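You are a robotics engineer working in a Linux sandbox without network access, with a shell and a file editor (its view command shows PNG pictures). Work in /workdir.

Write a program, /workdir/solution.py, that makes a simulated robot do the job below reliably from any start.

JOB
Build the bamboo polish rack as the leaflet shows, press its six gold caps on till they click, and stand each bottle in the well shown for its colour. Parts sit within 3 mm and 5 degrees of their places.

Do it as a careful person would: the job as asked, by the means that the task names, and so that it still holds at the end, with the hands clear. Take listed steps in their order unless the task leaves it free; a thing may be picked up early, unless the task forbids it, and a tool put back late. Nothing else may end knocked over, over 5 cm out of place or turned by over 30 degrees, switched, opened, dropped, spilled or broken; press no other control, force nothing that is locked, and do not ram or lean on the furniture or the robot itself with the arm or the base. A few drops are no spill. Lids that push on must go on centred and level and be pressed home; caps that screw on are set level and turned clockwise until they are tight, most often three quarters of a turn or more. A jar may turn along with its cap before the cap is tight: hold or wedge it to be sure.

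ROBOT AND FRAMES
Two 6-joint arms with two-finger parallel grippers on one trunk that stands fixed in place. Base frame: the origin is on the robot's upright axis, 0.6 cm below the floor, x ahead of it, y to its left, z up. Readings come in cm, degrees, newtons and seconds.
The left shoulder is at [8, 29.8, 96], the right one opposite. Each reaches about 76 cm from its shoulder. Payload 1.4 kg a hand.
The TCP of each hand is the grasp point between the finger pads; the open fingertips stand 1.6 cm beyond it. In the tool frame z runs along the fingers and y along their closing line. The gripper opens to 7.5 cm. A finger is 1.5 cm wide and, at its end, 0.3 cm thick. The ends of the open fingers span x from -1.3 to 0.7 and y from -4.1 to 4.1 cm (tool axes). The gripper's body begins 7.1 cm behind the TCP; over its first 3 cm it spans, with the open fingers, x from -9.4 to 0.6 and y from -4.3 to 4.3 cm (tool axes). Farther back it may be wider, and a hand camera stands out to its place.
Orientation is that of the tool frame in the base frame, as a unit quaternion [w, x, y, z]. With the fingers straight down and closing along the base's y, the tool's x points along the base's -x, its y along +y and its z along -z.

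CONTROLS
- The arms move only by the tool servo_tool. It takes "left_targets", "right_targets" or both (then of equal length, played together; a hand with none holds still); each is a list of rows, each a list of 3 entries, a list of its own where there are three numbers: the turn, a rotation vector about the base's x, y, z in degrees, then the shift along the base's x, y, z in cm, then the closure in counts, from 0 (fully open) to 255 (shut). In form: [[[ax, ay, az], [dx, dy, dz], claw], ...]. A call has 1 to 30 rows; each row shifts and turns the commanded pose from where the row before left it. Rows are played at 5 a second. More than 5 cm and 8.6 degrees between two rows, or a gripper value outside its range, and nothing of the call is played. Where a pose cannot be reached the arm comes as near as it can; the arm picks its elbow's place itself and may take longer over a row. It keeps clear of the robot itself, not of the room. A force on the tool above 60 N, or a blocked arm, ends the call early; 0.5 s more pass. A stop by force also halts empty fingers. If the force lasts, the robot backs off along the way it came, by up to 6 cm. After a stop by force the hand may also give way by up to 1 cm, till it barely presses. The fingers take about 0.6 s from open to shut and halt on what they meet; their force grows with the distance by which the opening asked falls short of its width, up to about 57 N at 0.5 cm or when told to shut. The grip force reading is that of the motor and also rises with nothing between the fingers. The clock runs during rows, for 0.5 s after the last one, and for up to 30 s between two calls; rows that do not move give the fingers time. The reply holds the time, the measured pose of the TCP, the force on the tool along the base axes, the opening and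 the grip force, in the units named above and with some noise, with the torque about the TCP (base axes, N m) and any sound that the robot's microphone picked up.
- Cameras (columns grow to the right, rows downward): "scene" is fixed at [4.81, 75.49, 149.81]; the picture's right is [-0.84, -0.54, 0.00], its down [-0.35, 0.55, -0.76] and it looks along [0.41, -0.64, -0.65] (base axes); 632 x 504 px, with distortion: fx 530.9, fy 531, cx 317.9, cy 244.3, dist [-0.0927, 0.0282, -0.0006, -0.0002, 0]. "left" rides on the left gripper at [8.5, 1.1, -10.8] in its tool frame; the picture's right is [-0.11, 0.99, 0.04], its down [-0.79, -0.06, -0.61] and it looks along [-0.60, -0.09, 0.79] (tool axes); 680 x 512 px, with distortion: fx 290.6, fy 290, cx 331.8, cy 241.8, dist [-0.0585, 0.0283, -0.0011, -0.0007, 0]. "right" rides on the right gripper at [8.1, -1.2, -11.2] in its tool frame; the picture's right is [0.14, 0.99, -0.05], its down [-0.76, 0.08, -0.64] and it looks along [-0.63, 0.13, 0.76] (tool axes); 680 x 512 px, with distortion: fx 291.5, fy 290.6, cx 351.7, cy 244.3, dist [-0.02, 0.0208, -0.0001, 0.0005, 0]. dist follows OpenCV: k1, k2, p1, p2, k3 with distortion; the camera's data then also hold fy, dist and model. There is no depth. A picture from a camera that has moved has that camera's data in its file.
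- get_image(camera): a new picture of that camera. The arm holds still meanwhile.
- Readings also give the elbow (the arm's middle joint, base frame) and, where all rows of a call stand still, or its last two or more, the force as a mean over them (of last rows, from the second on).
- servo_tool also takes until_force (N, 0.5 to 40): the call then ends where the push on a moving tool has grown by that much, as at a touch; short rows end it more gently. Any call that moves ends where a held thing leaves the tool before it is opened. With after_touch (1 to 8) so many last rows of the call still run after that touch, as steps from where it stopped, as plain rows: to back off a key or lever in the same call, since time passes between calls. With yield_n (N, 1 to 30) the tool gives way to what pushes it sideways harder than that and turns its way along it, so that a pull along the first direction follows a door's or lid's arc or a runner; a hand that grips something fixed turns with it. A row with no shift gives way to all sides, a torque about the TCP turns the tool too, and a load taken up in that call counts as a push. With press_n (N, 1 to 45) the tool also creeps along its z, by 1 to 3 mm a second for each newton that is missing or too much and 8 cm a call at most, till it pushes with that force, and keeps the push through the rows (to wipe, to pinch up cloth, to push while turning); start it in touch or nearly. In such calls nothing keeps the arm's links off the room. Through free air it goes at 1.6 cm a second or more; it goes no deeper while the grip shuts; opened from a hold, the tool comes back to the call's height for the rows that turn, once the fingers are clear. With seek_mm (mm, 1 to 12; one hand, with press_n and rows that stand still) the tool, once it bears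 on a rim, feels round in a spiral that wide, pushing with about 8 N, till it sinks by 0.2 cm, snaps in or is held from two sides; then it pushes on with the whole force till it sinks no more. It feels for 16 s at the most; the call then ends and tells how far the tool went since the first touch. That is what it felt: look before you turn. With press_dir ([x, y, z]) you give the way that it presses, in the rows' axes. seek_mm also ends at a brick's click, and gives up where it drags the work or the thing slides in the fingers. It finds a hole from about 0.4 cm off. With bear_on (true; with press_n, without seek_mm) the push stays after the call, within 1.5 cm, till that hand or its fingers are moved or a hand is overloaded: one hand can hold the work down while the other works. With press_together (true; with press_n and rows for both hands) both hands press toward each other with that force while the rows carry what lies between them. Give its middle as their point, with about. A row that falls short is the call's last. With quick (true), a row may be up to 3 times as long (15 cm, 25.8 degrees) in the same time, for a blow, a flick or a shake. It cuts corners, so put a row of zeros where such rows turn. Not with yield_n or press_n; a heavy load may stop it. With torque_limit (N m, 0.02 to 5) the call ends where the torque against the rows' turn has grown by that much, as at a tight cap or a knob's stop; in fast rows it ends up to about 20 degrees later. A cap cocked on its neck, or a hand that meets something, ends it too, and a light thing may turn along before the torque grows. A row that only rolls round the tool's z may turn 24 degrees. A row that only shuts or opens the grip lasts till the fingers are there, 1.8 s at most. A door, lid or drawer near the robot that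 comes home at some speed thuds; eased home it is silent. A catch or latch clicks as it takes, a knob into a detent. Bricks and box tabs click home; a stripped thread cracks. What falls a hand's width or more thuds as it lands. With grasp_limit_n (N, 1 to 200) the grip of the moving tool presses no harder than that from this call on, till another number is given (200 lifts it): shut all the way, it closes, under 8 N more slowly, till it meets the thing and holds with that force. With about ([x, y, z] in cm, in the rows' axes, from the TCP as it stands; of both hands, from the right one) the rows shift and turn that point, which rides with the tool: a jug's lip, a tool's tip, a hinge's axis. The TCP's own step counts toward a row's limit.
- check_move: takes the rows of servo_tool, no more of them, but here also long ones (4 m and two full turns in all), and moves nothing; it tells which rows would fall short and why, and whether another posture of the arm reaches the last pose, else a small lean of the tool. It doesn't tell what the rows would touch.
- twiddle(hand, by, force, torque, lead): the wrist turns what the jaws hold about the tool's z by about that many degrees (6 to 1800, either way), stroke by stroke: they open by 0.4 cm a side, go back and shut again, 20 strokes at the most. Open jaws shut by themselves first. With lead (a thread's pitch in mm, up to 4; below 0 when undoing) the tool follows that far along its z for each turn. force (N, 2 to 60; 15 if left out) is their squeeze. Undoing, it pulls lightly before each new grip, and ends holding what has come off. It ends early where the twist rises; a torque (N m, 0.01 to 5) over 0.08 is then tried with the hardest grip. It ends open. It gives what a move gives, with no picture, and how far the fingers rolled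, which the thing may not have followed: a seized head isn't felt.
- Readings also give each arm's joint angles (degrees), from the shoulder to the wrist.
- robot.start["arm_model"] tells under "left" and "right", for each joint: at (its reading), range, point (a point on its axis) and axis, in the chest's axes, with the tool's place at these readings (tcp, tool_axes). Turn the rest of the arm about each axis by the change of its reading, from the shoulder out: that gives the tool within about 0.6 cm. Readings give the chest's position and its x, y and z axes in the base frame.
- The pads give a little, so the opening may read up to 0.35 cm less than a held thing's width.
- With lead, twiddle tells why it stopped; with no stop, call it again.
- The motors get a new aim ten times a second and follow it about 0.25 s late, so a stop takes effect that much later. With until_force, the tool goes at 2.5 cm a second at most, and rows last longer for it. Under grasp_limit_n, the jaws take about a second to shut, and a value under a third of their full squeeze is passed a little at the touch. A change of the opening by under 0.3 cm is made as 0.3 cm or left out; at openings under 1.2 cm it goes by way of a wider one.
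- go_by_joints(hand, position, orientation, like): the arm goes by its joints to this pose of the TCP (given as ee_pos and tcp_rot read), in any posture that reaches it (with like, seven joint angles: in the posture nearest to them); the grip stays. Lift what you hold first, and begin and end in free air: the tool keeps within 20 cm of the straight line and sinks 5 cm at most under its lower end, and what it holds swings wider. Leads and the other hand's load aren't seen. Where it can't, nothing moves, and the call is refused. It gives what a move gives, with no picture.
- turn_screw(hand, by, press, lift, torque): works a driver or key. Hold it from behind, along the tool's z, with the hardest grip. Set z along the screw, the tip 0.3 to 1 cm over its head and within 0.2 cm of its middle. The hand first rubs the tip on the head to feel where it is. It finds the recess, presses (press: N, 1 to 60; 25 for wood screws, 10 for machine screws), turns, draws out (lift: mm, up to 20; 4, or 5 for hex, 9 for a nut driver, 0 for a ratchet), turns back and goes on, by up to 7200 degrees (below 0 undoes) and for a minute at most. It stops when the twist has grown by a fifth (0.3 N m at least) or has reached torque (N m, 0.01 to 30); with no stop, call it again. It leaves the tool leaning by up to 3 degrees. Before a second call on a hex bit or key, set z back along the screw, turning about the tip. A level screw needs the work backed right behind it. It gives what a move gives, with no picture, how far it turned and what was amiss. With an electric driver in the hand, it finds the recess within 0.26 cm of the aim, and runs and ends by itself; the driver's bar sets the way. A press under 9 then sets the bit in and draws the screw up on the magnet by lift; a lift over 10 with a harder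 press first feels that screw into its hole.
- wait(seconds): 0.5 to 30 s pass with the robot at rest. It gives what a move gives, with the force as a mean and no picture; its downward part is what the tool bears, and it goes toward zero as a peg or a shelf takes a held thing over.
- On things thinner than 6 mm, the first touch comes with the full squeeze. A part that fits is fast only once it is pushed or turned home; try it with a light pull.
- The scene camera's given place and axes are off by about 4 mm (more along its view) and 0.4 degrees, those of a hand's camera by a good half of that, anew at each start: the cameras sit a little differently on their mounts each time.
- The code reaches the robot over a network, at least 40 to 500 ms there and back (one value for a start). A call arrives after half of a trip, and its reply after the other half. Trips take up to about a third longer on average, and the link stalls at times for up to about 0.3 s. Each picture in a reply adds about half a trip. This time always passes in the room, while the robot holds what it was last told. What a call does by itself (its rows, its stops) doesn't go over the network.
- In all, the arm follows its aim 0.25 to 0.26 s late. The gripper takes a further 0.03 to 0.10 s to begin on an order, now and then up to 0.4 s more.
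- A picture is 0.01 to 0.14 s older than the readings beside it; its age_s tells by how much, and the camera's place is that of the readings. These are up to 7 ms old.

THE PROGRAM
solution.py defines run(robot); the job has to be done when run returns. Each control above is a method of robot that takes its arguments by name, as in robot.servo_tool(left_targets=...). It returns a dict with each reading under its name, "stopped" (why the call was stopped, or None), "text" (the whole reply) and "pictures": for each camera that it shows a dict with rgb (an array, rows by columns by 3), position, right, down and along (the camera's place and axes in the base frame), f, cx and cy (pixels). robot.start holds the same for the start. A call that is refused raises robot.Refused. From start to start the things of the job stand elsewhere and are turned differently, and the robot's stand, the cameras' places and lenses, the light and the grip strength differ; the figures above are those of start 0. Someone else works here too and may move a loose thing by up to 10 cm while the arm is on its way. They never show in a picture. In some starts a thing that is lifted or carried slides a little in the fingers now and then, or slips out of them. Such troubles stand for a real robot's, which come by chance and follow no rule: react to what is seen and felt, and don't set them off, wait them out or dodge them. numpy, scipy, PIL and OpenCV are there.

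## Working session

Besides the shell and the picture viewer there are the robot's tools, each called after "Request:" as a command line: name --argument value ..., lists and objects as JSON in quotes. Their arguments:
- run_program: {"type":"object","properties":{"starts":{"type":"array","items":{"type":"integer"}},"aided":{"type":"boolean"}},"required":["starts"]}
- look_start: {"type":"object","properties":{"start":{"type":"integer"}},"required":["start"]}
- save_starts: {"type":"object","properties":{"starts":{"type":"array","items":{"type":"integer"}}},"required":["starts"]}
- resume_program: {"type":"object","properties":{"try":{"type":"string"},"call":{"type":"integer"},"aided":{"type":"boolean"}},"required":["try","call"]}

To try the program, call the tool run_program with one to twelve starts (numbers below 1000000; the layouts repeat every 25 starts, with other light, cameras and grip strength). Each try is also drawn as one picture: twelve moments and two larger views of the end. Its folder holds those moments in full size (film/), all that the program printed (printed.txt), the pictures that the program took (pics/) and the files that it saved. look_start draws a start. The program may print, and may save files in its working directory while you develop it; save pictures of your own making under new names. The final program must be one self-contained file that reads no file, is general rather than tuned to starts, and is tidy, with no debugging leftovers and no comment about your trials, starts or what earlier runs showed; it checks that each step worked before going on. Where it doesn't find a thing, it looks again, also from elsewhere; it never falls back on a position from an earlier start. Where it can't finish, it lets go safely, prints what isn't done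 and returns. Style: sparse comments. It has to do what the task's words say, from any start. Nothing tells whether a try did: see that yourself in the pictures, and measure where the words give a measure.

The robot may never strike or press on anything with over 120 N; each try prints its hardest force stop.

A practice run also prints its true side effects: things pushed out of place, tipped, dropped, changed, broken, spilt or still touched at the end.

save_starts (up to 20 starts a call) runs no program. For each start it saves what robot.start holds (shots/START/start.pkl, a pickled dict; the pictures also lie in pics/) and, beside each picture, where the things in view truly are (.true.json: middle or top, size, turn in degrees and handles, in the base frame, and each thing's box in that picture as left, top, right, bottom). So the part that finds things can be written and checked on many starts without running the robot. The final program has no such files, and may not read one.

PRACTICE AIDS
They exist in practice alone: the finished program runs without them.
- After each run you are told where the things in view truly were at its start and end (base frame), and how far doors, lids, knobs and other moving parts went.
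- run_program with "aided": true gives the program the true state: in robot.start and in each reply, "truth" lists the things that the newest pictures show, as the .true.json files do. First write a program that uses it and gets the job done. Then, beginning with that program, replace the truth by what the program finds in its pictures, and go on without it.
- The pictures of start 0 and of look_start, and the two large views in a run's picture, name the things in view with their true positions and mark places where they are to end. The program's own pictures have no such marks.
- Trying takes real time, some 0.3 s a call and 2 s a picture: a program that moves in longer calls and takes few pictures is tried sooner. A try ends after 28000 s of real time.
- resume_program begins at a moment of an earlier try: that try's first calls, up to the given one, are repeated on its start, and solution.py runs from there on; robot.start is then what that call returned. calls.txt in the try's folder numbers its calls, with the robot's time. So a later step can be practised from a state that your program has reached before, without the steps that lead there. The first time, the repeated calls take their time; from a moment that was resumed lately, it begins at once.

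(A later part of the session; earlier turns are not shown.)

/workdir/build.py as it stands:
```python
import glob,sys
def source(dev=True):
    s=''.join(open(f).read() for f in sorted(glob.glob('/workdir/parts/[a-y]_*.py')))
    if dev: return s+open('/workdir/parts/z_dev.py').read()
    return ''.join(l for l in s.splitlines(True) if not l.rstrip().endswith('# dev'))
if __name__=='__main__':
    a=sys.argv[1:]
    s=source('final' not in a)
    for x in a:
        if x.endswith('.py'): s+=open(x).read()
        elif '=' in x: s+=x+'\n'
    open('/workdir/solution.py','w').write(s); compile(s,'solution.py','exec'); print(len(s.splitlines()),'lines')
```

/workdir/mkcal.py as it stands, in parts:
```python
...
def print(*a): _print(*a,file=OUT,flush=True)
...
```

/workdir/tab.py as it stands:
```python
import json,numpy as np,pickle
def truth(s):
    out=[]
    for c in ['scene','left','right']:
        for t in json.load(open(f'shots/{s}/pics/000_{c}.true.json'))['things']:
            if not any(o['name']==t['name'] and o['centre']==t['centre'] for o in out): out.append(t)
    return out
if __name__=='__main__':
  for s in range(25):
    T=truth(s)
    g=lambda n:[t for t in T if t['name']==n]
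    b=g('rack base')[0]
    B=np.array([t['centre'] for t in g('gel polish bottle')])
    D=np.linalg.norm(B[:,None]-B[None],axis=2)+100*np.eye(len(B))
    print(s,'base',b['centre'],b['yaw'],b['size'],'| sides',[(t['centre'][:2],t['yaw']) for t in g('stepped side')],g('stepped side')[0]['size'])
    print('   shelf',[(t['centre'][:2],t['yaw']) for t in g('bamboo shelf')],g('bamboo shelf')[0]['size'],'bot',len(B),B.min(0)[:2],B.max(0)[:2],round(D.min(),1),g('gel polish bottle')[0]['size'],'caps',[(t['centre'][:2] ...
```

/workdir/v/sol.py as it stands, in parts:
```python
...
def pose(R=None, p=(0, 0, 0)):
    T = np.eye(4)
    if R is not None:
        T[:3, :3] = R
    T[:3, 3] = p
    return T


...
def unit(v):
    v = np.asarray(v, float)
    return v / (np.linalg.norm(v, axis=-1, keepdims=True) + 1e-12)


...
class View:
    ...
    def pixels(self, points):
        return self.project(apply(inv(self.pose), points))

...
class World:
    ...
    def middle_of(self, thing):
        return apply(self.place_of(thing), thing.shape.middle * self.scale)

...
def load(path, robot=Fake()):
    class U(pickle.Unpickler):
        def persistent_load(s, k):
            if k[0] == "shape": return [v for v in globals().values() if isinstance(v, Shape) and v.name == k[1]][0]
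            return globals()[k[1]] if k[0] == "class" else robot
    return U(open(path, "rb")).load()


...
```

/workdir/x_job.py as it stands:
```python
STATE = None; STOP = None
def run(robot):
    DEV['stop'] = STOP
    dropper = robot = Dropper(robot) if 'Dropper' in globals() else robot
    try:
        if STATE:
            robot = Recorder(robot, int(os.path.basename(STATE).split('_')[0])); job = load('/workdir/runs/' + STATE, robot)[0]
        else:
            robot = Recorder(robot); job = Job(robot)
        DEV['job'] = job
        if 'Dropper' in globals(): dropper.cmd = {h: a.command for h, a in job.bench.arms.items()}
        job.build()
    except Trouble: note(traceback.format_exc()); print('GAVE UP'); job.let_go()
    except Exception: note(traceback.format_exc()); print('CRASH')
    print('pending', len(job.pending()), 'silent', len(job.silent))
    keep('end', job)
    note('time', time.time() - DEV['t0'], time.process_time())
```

View /workdir/runs/064_start163/film.png

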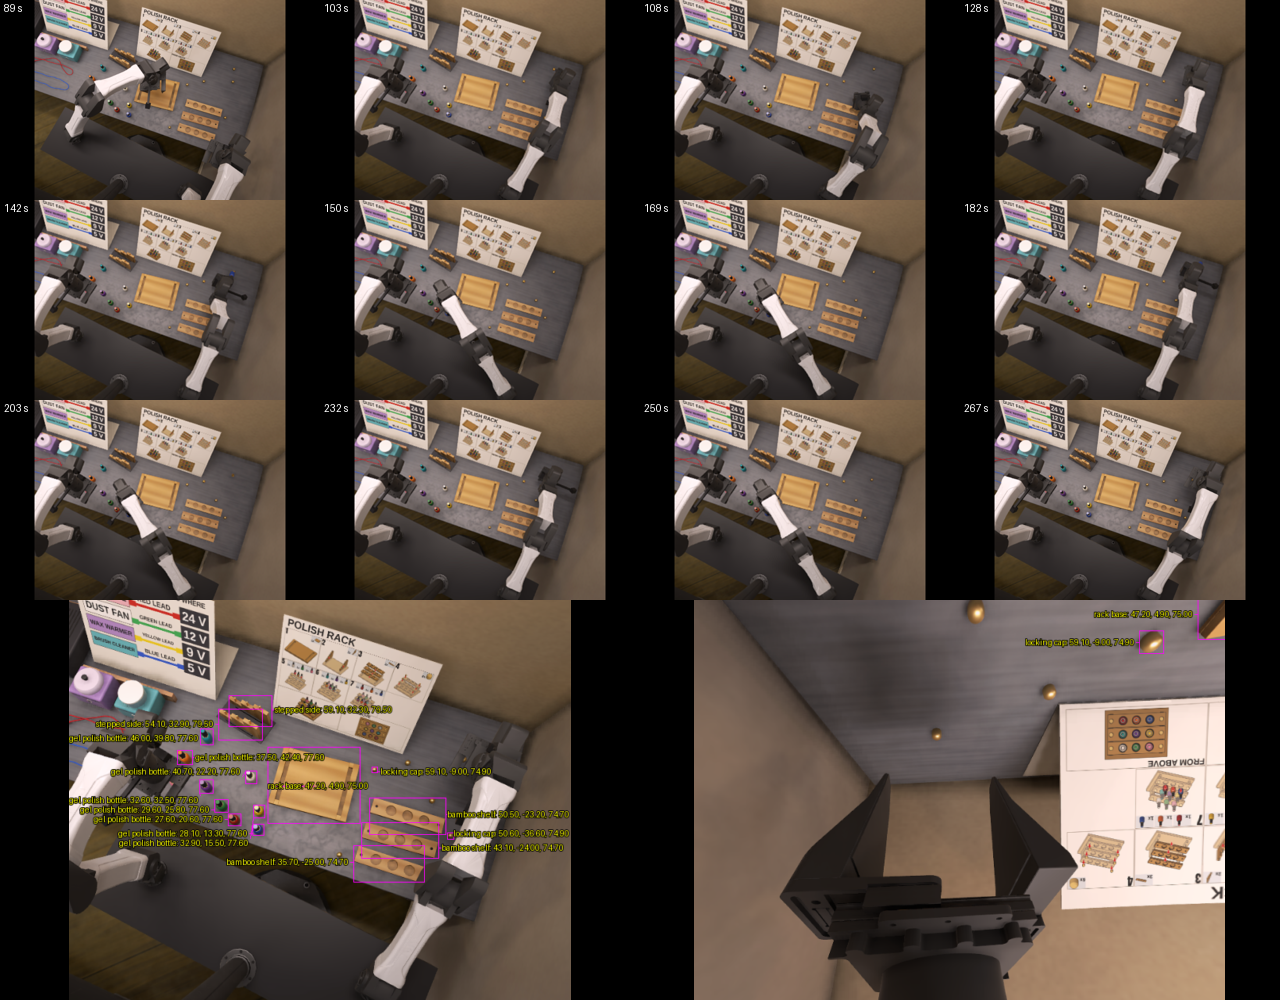

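```bash
cd /workdir; sed -n 252,308p parts/g_survey.py; head -22 runs/064_start163/out.txt | cut -c1-200; ls runs/064_start163/state runs/064_start163/pics | head -80; cat lib.py
```

```text
            note("refound tumbled?", best, [(T[:3, 3], round(lean_of(T)), round(score, 2)) for T, score in tumbled])  # dev
            T, score = max(tumbled, key=lambda result: result[1], default=(None, 0))
            if score > best + 0.1:
                return [T], True
        note("refound scores", [score for _, score in found])  # dev
        return [T for T, score in found if score > 0.9], False

    def recognise(self, thing, views, cells):
        world, shape, s = self.world, thing.shape, self.world.scale
        poses, tumbled = self.candidates(thing, views, cells)
        for T in poses:
            owner, tone = thing, bottle_tone(world, T, views) if shape is BOTTLE else None
            if tone is not None:
                owner = min(world.all(BOTTLE), key=lambda other: np.linalg.norm((other.colour - tone) * (1, 1, 0.4)) - 0.3 * other.lost)
            if owner.carrier and not owner.lost:
                continue
            note("refound", shape.name, world.things.index(owner), world.middle_of(owner), T[:3, 3], lean_of(T), true_near(None, shape.name, T[:3, 3]))  # dev
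            if tumbled:
                world.put(owner, None, T, np.array([1.5, 1.5, 1.5, 0.15, 0.15, 0.15]))
            else:
                in_holder = shape is SIDE and lean_of(T) < 20 and T[2, 3] > HOLDER_TOP / 2
                T = raised(T, in_holder * HOLDER_TOP * s - apply(T, shape.skin * s)[:, 2].min())
                world.put(owner, None, T @ pose(rz(180 * (shape is BASE and T[0, 1] < 0))), on_table(0.3, 2) + (1, 1, 0, 0, 0, 0.05))
                owner.in_holder = in_holder
            owner.just_found = True
            for view in world.best_views(views, T)[:3]:
                world.track(view)
        if shape is CAP and not thing.lost:
            self.examine(thing)
        return not thing.lost

    def examine(self, cap):
        """Tells from close by whether a cap stands, lies, is upside down or isn't there at all."""
        def bore_darkness(T, view):
            inner, outer = (view.at(view.tones(), view.pixels(apply(T, ring((0, 0, 0), r, 12)[:, :3])))[:, 2] for r in (0.16, 0.55))
            return np.percentile(outer, 25) - np.median(inner)

        world, middle = self.world, self.world.middle_of(cap)
        arm = self.use(self.nearest_arm(middle).hand)
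        arm.open_on_the_way(FULL_OPENING)
        views = arm.look_at(middle, CAP_LOOKS)
        keep("examine", self, cap, views)  # dev
        if cap.lost or not views:
            return
        middle, cap.lost = world.middle_of(cap), True
        turns = [np.eye(3), rx(180)] + [rz(yaw) @ ry(90) for yaw in range(0, 360, 15)]
        poses = [pose(R, middle - R @ CAP.middle * world.scale) for R in turns]
        spread = np.diag([0, 0, 0, 0.15, 0.15, 0.15]) ** 2
        fits = [[world.settle(CAP, T, spread, [view], world.placed(), count=160, rounds=5) for view in views] for T in poses]
        scores = np.array([np.mean([edge for _, _, edge in fit if edge > 0.1] or 0) for fit in fits])
        scores[0] += 0.02
        scores[1] = np.median([bore_darkness(T, view) for (T, _, _), view in zip(fits[1], views)]) > 0.2
        note("refound posture", scores[:2], max(scores[2:]), np.argmax(scores[2:]) * 15, true_near(arm, "cap", middle))  # dev
        if scores.max() > (0.72 if middle[2] > BASE_TOP else 0.55):
            world.put(cap, None, poses[scores.argmax()], np.array([1, 1, 8, 0.15, 0.15, 0.06]))
            for view in views:
                world.observe(view)
[66] ASIDE cap right [ 72.8  -32.82] [ 58. -28.]
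[69]   before grip 0.92 0.01
[70]   trim [-0.06  0.08 -0.21]
[71]   trim [-0.04 -0.03 -0.02]
[72]   grip 1.43 1.56 58.3
[74]   fit cap15:0.69
[76] resnap [ 0.15  0.01  0.03 -0.05  0.08  0.05]
[77]   fit cap15:1.00
[78]   at [-0.04  0.25  0.03] [-0.14 -0.12 -0.02] F [-2.8, 0.3, 1.6] asked (0, 0, 0) (0, 0, 0) (0, 0, -1) [0. 0. 0.]
[81] X dist 74.65 [ 80.65 -30.47   0.76] 0.0
[83]   before grip 0.92 0.01
[84]   trim [ 0.03 -0.03 -0.22]
[85]   trim [ 0.07 -0.    0.08]
[86]   grip 1.48 1.51 58.0
[88]   fit bottle11:0.77
[88] RAKE cap [ 80.64 -30.46   1.52] 60.0 [-0.09  1.57  4.29]
[91]   fit bottle11:0.73
[91]   before grip 1.0 0.02
[93]   fit bottle11:0.73
[94]   trim [-0.03 -0.17 -0.05]
[95]   trim [ 0.01 -0.03  0.15]
[96]   trim [ 0.09 -0.03  0.26]
runs/064_start163/pics:
081_left.json
081_left.png
085_right.json
085_right.png
091_right.json
091_right.png
093_right.json
093_right.png
094_right.json
094_right.png
099_right.json
099_right.png
102_right.json
102_right.png
107_right.json
107_right.png
111_right.json
111_right.png
113_right.json
113_right.png
124_right.json
124_right.png
128_right.json
128_right.png
131_right.json
131_right.png
133_right.json
133_right.png
135_right.json
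135_right.png
138_right.json
138_right.png
143_right.json
143_right.png
147_right.json
147_right.png
149_right.json
149_right.png
155_right.json
155_right.png
160_right.json
160_right.png
162_right.json
162_right.png
164_right.json
164_right.png
166_right.json
166_right.png
169_right.json
169_right.png
171_right.json
171_right.png
176_right.json
176_right.png
179_right.json
179_right.png
181_right.json
181_right.png
190_right.json
190_right.png
194_right.json
194_right.png
196_right.json
196_right.png
197_right.json
197_right.png
199_right.json
199_right.png
200_right.json
200_right.png
203_right.json
203_right.png
205_right.json
205_right.png

runs/064_start163/state:
081_step.pkl
109_search.pkl
111_examine.pkl
import build,pickle,time,glob,json,os,sys
open('/workdir/v/sol.py','w').write(build.source()); sys.path.insert(0,'/workdir/v')
import sol
from sol import *
from mont import mont
from tab import truth
np.set_printoptions(precision=2,suppress=True,linewidth=170)
def calls(run):
    L=[]
    with open(f'{run}/calls.pkl','rb') as f:
        try:
            while 1: L.append(pickle.load(f))
        except EOFError: return L
_P={}
def picfile(run,n,c=None):
    if n==0: return f'{run}/pics/000_{c}.png'
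    if run not in _P:
        N=[c[0] for c in calls(run) if c[1]=='get_image']
        _P[run]=dict(zip(N,sorted(glob.glob(f'{run}/pics/*.png'),key=lambda f:int(os.path.basename(f).split('_')[0]))[-len(N):]))
    return _P[run][n]
def withpics(run,n,r):
    return dict(r,pictures={c:dict(p,rgb=cv2.imread(picfile(run,n,c))[...,::-1].copy()) for c,p in r['pictures'].items()})
class Replay:
    class Refused(Exception): pass
    def __init__(s,run,n=0):
        s.run=run; s.L={c[0]:c for c in calls(run)}; DEV['n']=n; s.start=withpics(run,n,s.L[n][3]) if n==0 else s.L[n][3]
    def __getattr__(s,name):
        def call(**kw):
            DEV['n']+=1; n,nm,k,r=s.L[DEV['n']]; assert nm==name,(n,nm,name)
            return withpics(s.run,n,r)
        return call
def topmap(b,z=5):
    w=b.world; r=np.clip(b.room,-1,6); im=cv2.resize(np.where(r>0,120+r*15,30).astype(np.uint8),None,fx=z,fy=z,interpolation=0); im=np.dstack([im]*3)
    P=lambda p:((p[:,[1,0]]-(TABLE_AREA[2],TABLE_AREA[0])+.5)*z).astype(np.int32)
    for sh,T in w.furniture: cv2.polylines(im,[cv2.convexHull(P(apply(T,sh.hulls[0])))],True,(0,0,255))
    for t in w.standing():
        c={'base':(60,150,220),'side':(20,70,140),'shelf':(80,190,240),'cap':(0,255,255),'bottle':(200,0,200)}[t.shape.name]
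        for h in t.shape.hulls: cv2.fillConvexPoly(im,cv2.convexHull(P(apply(w.place_of(t),h*w.scale))),c)
    return im[::-1,::-1].copy()
def swatch(tones):
    t=np.array(tones); c=np.exp(np.c_[-t[:,1],0*t[:,0],t[:,0]]); c=c/c.max(1,keepdims=True)*np.exp(t[:,2:])*130
    return cv2.resize(np.clip(c,0,255).astype(np.uint8).reshape(3,3,3),None,fx=25,fy=25,interpolation=0)
def tracks(run,first=None):
    """per servo call: n, hand, commanded joints per row, reached joints before and after"""
    C=(calls(first[0])[:first[1]+1] if first else [])+calls(run)[1 if first else 0:]; cmd={h:read_pose(C[0][3],h) for h in SIGN}; last=C[0][3]; out=[]
    for n,name,kw,r in C[1:]:
        if name!='servo_tool': continue
        for h in SIGN:
            if h+'_targets' in kw:
                Q=[ik(h,cmd[h])]
                for a,d,c in kw[h+'_targets']: cmd[h]=pose(rot(a)@cmd[h][:3,:3],cmd[h][:3,3]+d); Q.append(ik(h,cmd[h]))
                if all(q is not None for q in Q): out.append((n,h,np.array(Q),ik(h,read_pose(last,h)),ik(h,read_pose(r,h))))
        last=r
    return out
def viewof(run,n,w,width=None):
    C={c[0]:c for c in calls(run)}; r=withpics(run,n,C[n][3]); h,p=next(iter(r['pictures'].items()))
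    k=n
    while C[k][1]=='get_image': k-=1
    v=View(h,p,ik(h,camera_pose(p)@inv(w.brackets[h])),C[k][3][h+'_grip_width']); w.locate(v); return v
def crop(im,c,z,r=(340,256)):
    im=cv2.copyMakeBorder(im,r[1],r[1],r[0],r[0],0); x,y=np.clip((np.array(c)*z).astype(int),0,(680*z,512*z)); return im[y:y+2*r[1],x:x+2*r[0]]
```

```bash
cd /workdir && ls runs/064_start163/state runs/063_start163/state; grep -n "CAP_LOOKS\|SEARCH_LOOKS =\|CLOSE_LOOKS =" parts/*.py | head; grep -n "def settle" -A40 parts/d_world.py; cat parts/z_dev.py; ls runs/*/state/*examine.pkl | wc -l
```

```text
runs/063_start163/state:
082_step.pkl
099_search.pkl
101_examine.pkl
115_search.pkl
118_examine.pkl
131_search.pkl
133_examine.pkl
148_search.pkl
150_examine.pkl
162_search.pkl
164_examine.pkl
176_search.pkl
178_examine.pkl

runs/064_start163/state:
081_step.pkl
109_search.pkl
111_examine.pkl
136_search.pkl
140_examine.pkl
169_search.pkl
173_examine.pkl
parts/g_survey.py:13:CLOSE_LOOKS = [(27, 0, 0, 55), (28, 22, -40, 0), (28, 25, 0, 0), (28, 22, 40, 0), (27, 0, 0, -55)]
parts/g_survey.py:14:SEARCH_LOOKS = [(28, 5), (28, 20, -35), (28, 20, 35)]
parts/g_survey.py:15:CAP_LOOKS = [(19, 15, -40), (19, 15, 40), (19, 15)]
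parts/g_survey.py:292:        views = arm.look_at(middle, CAP_LOOKS)
247:    def settle(self, shape, T, spread, views, placed=(), masks=None, count=400, rounds=5):
248-        """Samples poses round T, ever closer, for the one that agrees best. Gives it with both agreements."""
249-        random = np.random.default_rng(0)
250-        mean, weigh = np.zeros(6), np.linalg.inv(spread + 1e-8 * np.eye(6))
251-        for _ in range(rounds):
252-            centre = T @ nudge(mean)
253-            outlines = [self.visible_outline(view, shape, centre, [(shape, centre), *placed]) for view in views]
254-            outlines = [[part[::1 + len(part) // 90] for part in outline] for outline in outlines]
255-            twists = mean + random.standard_normal((count, 6)) @ np.linalg.cholesky(spread + 1e-8 * np.eye(6)).T
256-            twists[0] = mean
257-            nearest = min(np.linalg.norm(view.pose[:3, 3] - centre[:3, 3]) for view in views)
258-            blur = np.clip(1.5 * self.scatter(shape, spread) * views[0].focal[0] / nearest, 3, 40)
259-            paint, edge = self.agreement(shape, T @ nudges(twists), views, outlines, blur, masks)
260-            score = 0.5 * paint + edge - 0.002 * ((twists @ weigh) * twists).sum(1)
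261-            best = twists[np.argsort(-score)[:count // 16]]
262-            mean, spread = best[0], (best - best[0]).T @ (best - best[0]) / len(best) * 0.6 + 0.02 * spread
263-        paint, edge = self.agreement(shape, (T @ nudge(mean))[None], views, outlines, 3.0, masks)
264-        return T @ nudge(mean), paint[0], edge[0]
265-
266-    @staticmethod
267-    def scatter(shape, spread):
268-        """Roughly how far the points of a shape stray under this covariance of its twist."""
269-        points = shape.skin[::1 + len(shape.skin) // 12] * (1 if shape.period else UP)
270-        rows = np.concatenate([np.cross(points[:, None], np.eye(3)) * RAD, np.tile(np.eye(3), (len(points), 1, 1))], 2)
271-        return np.sqrt(max(((rows @ spread) * rows).sum() / len(points) / 2, 0))
272-
273-    def snapshot(self, views):
274-        parts = [(thing.local, thing.fit) for thing in self.things]
275-        return self.x.copy(), self.P.copy(), parts, {view: (view.pose, view.play) for view in views}
276-
277-    def restore(self, state):
278-        self.x, self.P = state[0].copy(), state[1].copy()
279-        for thing, (local, fit) in zip(self.things, state[2]):
280-            thing.local, thing.fit = local, fit
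281-        for view, (camera, play) in state[3].items():
282-            view.pose, view.play = camera, play
283-
284-    def track(self, view):
285-        """Observes a picture. Where parts don't fit, it tries again, doubting first the arm, then those parts."""
286-        before = self.snapshot([view])
287-        quality = self.observe(view)


# ---------------------------------------------------------------- development only
import os, pickle, time, copy, sys, traceback
np.set_printoptions(precision=2, suppress=True, linewidth=200)
DEV = {"out": None, "n": 0, "t0": time.time(), "draw": True}


def note(*a):
    print(f"[{DEV['n']}]", *[round(float(x), 2) if isinstance(x, (float, np.floating)) else x for x in a], file=DEV["out"], flush=True)


class Recorder:
    def __init__(s, robot, n=0):
        s.robot, s.start, s.Refused = robot, robot.start, robot.Refused
        DEV["out"] = open("out.txt", "w"); DEV["n"] = n; s.log = open("calls.pkl", "wb"); s.put("start", {}, robot.start)
    def put(s, name, kw, r):
        pickle.dump((DEV["n"], name, kw, dict(r, pictures={c: {k: v for k, v in p.items() if k != "rgb"} for c, p in r["pictures"].items()})), s.log); s.log.flush()
    def __getattr__(s, name):
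        def call(**kw):
            DEV["n"] += 1
            r = getattr(s.robot, name)(**kw); s.put(name, kw, r); DEV["truth"] = r.get("truth")
            if name != "get_image":
                extra = [l for l in r["text"].split("\n") if l.strip() and not l.startswith(("left_", "right_", "chest", "clock", "left joints", "right joints", "stops so far"))]
                if extra: note("TEXT", extra)
            return r
        return call


class Pick(pickle.Pickler):
    def persistent_id(s, o):
        if isinstance(o, Shape): return ("shape", o.name)
        if isinstance(o, type) and globals().get(o.__name__) is o: return ("class", o.__name__)
        if type(o).__name__ in ("Recorder", "Replay", "Fake"): return ("robot", 0)
    def reducer_override(s, o):
        if isinstance(o, View): return object.__new__, (View,), dict(o.__dict__, cache={})
        return NotImplemented


class Fake: pass


def load(path, robot=Fake()):
    class U(pickle.Unpickler):
        def persistent_load(s, k):
            if k[0] == "shape": return [v for v in globals().values() if isinstance(v, Shape) and v.name == k[1]][0]
            return globals()[k[1]] if k[0] == "class" else robot
    return U(open(path, "rb")).load()


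def keep(tag, *state):
    if DEV["out"]:
        os.makedirs("state", exist_ok=True)
        with open(f"state/{DEV['n']:03d}_{tag}.pkl", "wb") as f: Pick(f).dump(state)


def overlay(w, view, z=1, mask=False):
    im = view.rgb[..., ::-1].copy()
    if mask: im[cv2.morphologyEx(view.clear.astype(np.uint8), cv2.MORPH_GRADIENT, np.ones((2, 2))) > 0] = (255, 100, 0)
    im = cv2.resize(im, None, fx=z, fy=z, interpolation=cv2.INTER_CUBIC); tool = view.pose @ inv(w.bracket(view.hand))
    th = [t for t in w.things if not t.lost and (t.carrier == view.hand or t.carrier not in SIGN)]
    pl = [(t.shape, w.place_of(t, tool)) for t in th]
    for t, (s, T) in zip(th, pl):
        p, uv, n = w.visible_outline(view, s, T, pl)
        if not len(uv): continue
        d, f = view.find_edges(uv, n, np.full(len(uv), 2.), not t.carrier and s is CAP)
        for u, g in zip(uv, f & (abs(d) < 1.2)): cv2.circle(im, tuple((((u + .5) * z - .5) * 16).round().astype(int)), 10, (0, 255, 0) if g else (0, 0, 255), -1, cv2.LINE_AA, 4)
    return im


def saw(w, view):
    bad = [f"{t.shape.name}{w.things.index(t)}:{t.fit:.2f}" for t in w.things if t.fit is not None and (t.fit < 0.4 or t.carrier in SIGN)]
    if bad: note("  fit", *bad)
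    if DEV["out"] and DEV["draw"]:
        os.makedirs("ov", exist_ok=True); cv2.imwrite(f"ov/{DEV['n']:03d}.jpg", overlay(w, view), [1, 88])


def true_near(arm, name, p):
    near = sorted([t for t in DEV.get("truth") or [] if name in t["name"]], key=lambda t: np.linalg.norm(np.array(t["centre"][:2]) - p[:2]))[:1]
    return [(t["centre"], t["tilt"]) for t in near]
113
```

```bash
cd /workdir && cat mont.py; cat > t76.py <<'E'
from lib import *
ims=[]
for f in sys.argv[1:]:
    b,cap,views=load('runs/'+f); w=b.world; m=w.middle_of(cap)
    print(f,m,[ (np.round(np.linalg.norm(v.pose[:3,3]-m),1), np.round(np.degrees(np.arcsin(unit(v.pose[:3,3]-m)[2])))) for v in views])
    for v in views:
        u=v.pixels(m[None])[0].astype(int); im=np.pad(v.rgb[...,::-1],((30,30),(30,30),(0,0)))[u[1]+10:u[1]+50,u[0]+10:u[0]+50]
        ims.append(cv2.resize(im,None,fx=5,fy=5,interpolation=cv2.INTER_CUBIC))
    ims+=[np.zeros((200,200,3),np.uint8)]*(3-len(views))
ims+=[np.zeros((200,200,3),np.uint8)]*(-len(ims)%6)
cv2.imwrite('v/m.png',np.vstack([np.hstack(ims[k:k+6]) for k in range(0,len(ims),6)]))
E
python3 t76.py 064_start163/state/{111,140,173}_examine.pkl 063_start163/state/{101,118,150}_examine.pkl
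```

```text
import sys,cv2,numpy as np
def mont(ims,cols,out,scale=1.0):
    h=max(i.shape[0] for i in ims); w=max(i.shape[1] for i in ims)
    rows=(len(ims)+cols-1)//cols
    M=np.zeros((rows*h,cols*w,3),np.uint8)
    for k,i in enumerate(ims):
        r,c=divmod(k,cols); M[r*h:r*h+i.shape[0],c*w:c*w+i.shape[1]]=i
    if scale!=1: M=cv2.resize(M,None,fx=scale,fy=scale,interpolation=cv2.INTER_AREA if scale<1 else cv2.INTER_CUBIC)
    cv2.imwrite(out,M)
if __name__=='__main__':
    out,cols,scale=sys.argv[1],int(sys.argv[2]),float(sys.argv[3])
    mont([cv2.imread(f) for f in sys.argv[4:]],cols,out,scale)
064_start163/state/111_examine.pkl [ 78.93 -31.06   0.75] [(np.float64(34.0), np.float64(33.0))]
064_start163/state/140_examine.pkl [ 76.55 -31.35   0.81] [(np.float64(34.0), np.float64(23.0)), (np.float64(29.0), np.float64(33.0))]
064_start163/state/173_examine.pkl [ 73.75 -31.76   0.76] [(np.float64(25.1), np.float64(23.0)), (np.float64(33.9), np.float64(43.0))]
063_start163/state/101_examine.pkl [ 80.52 -30.51   0.76] [(np.float64(34.2), np.float64(33.0))]
063_start163/state/118_examine.pkl [ 81.24 -27.63   0.74] [(np.float64(33.9), np.float64(33.0))]
063_start163/state/150_examine.pkl [ 81.33 -27.69   0.74] [(np.float64(33.8), np.float64(33.0))]
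```

View /workdir/v/m.png

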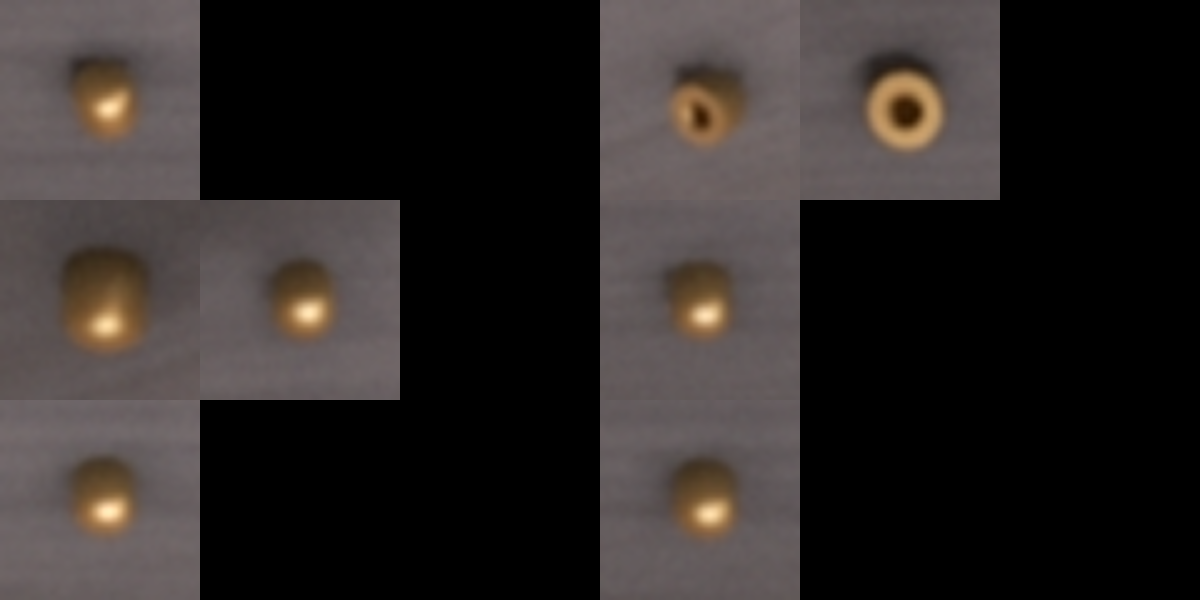

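```bash
cd /workdir && python3 build.py x_job.py; df -h . | tail -1; du -sh runs
```

```text
2614 lines
/dev/vda        252G   21G   61G  26% /
20G	runs
```

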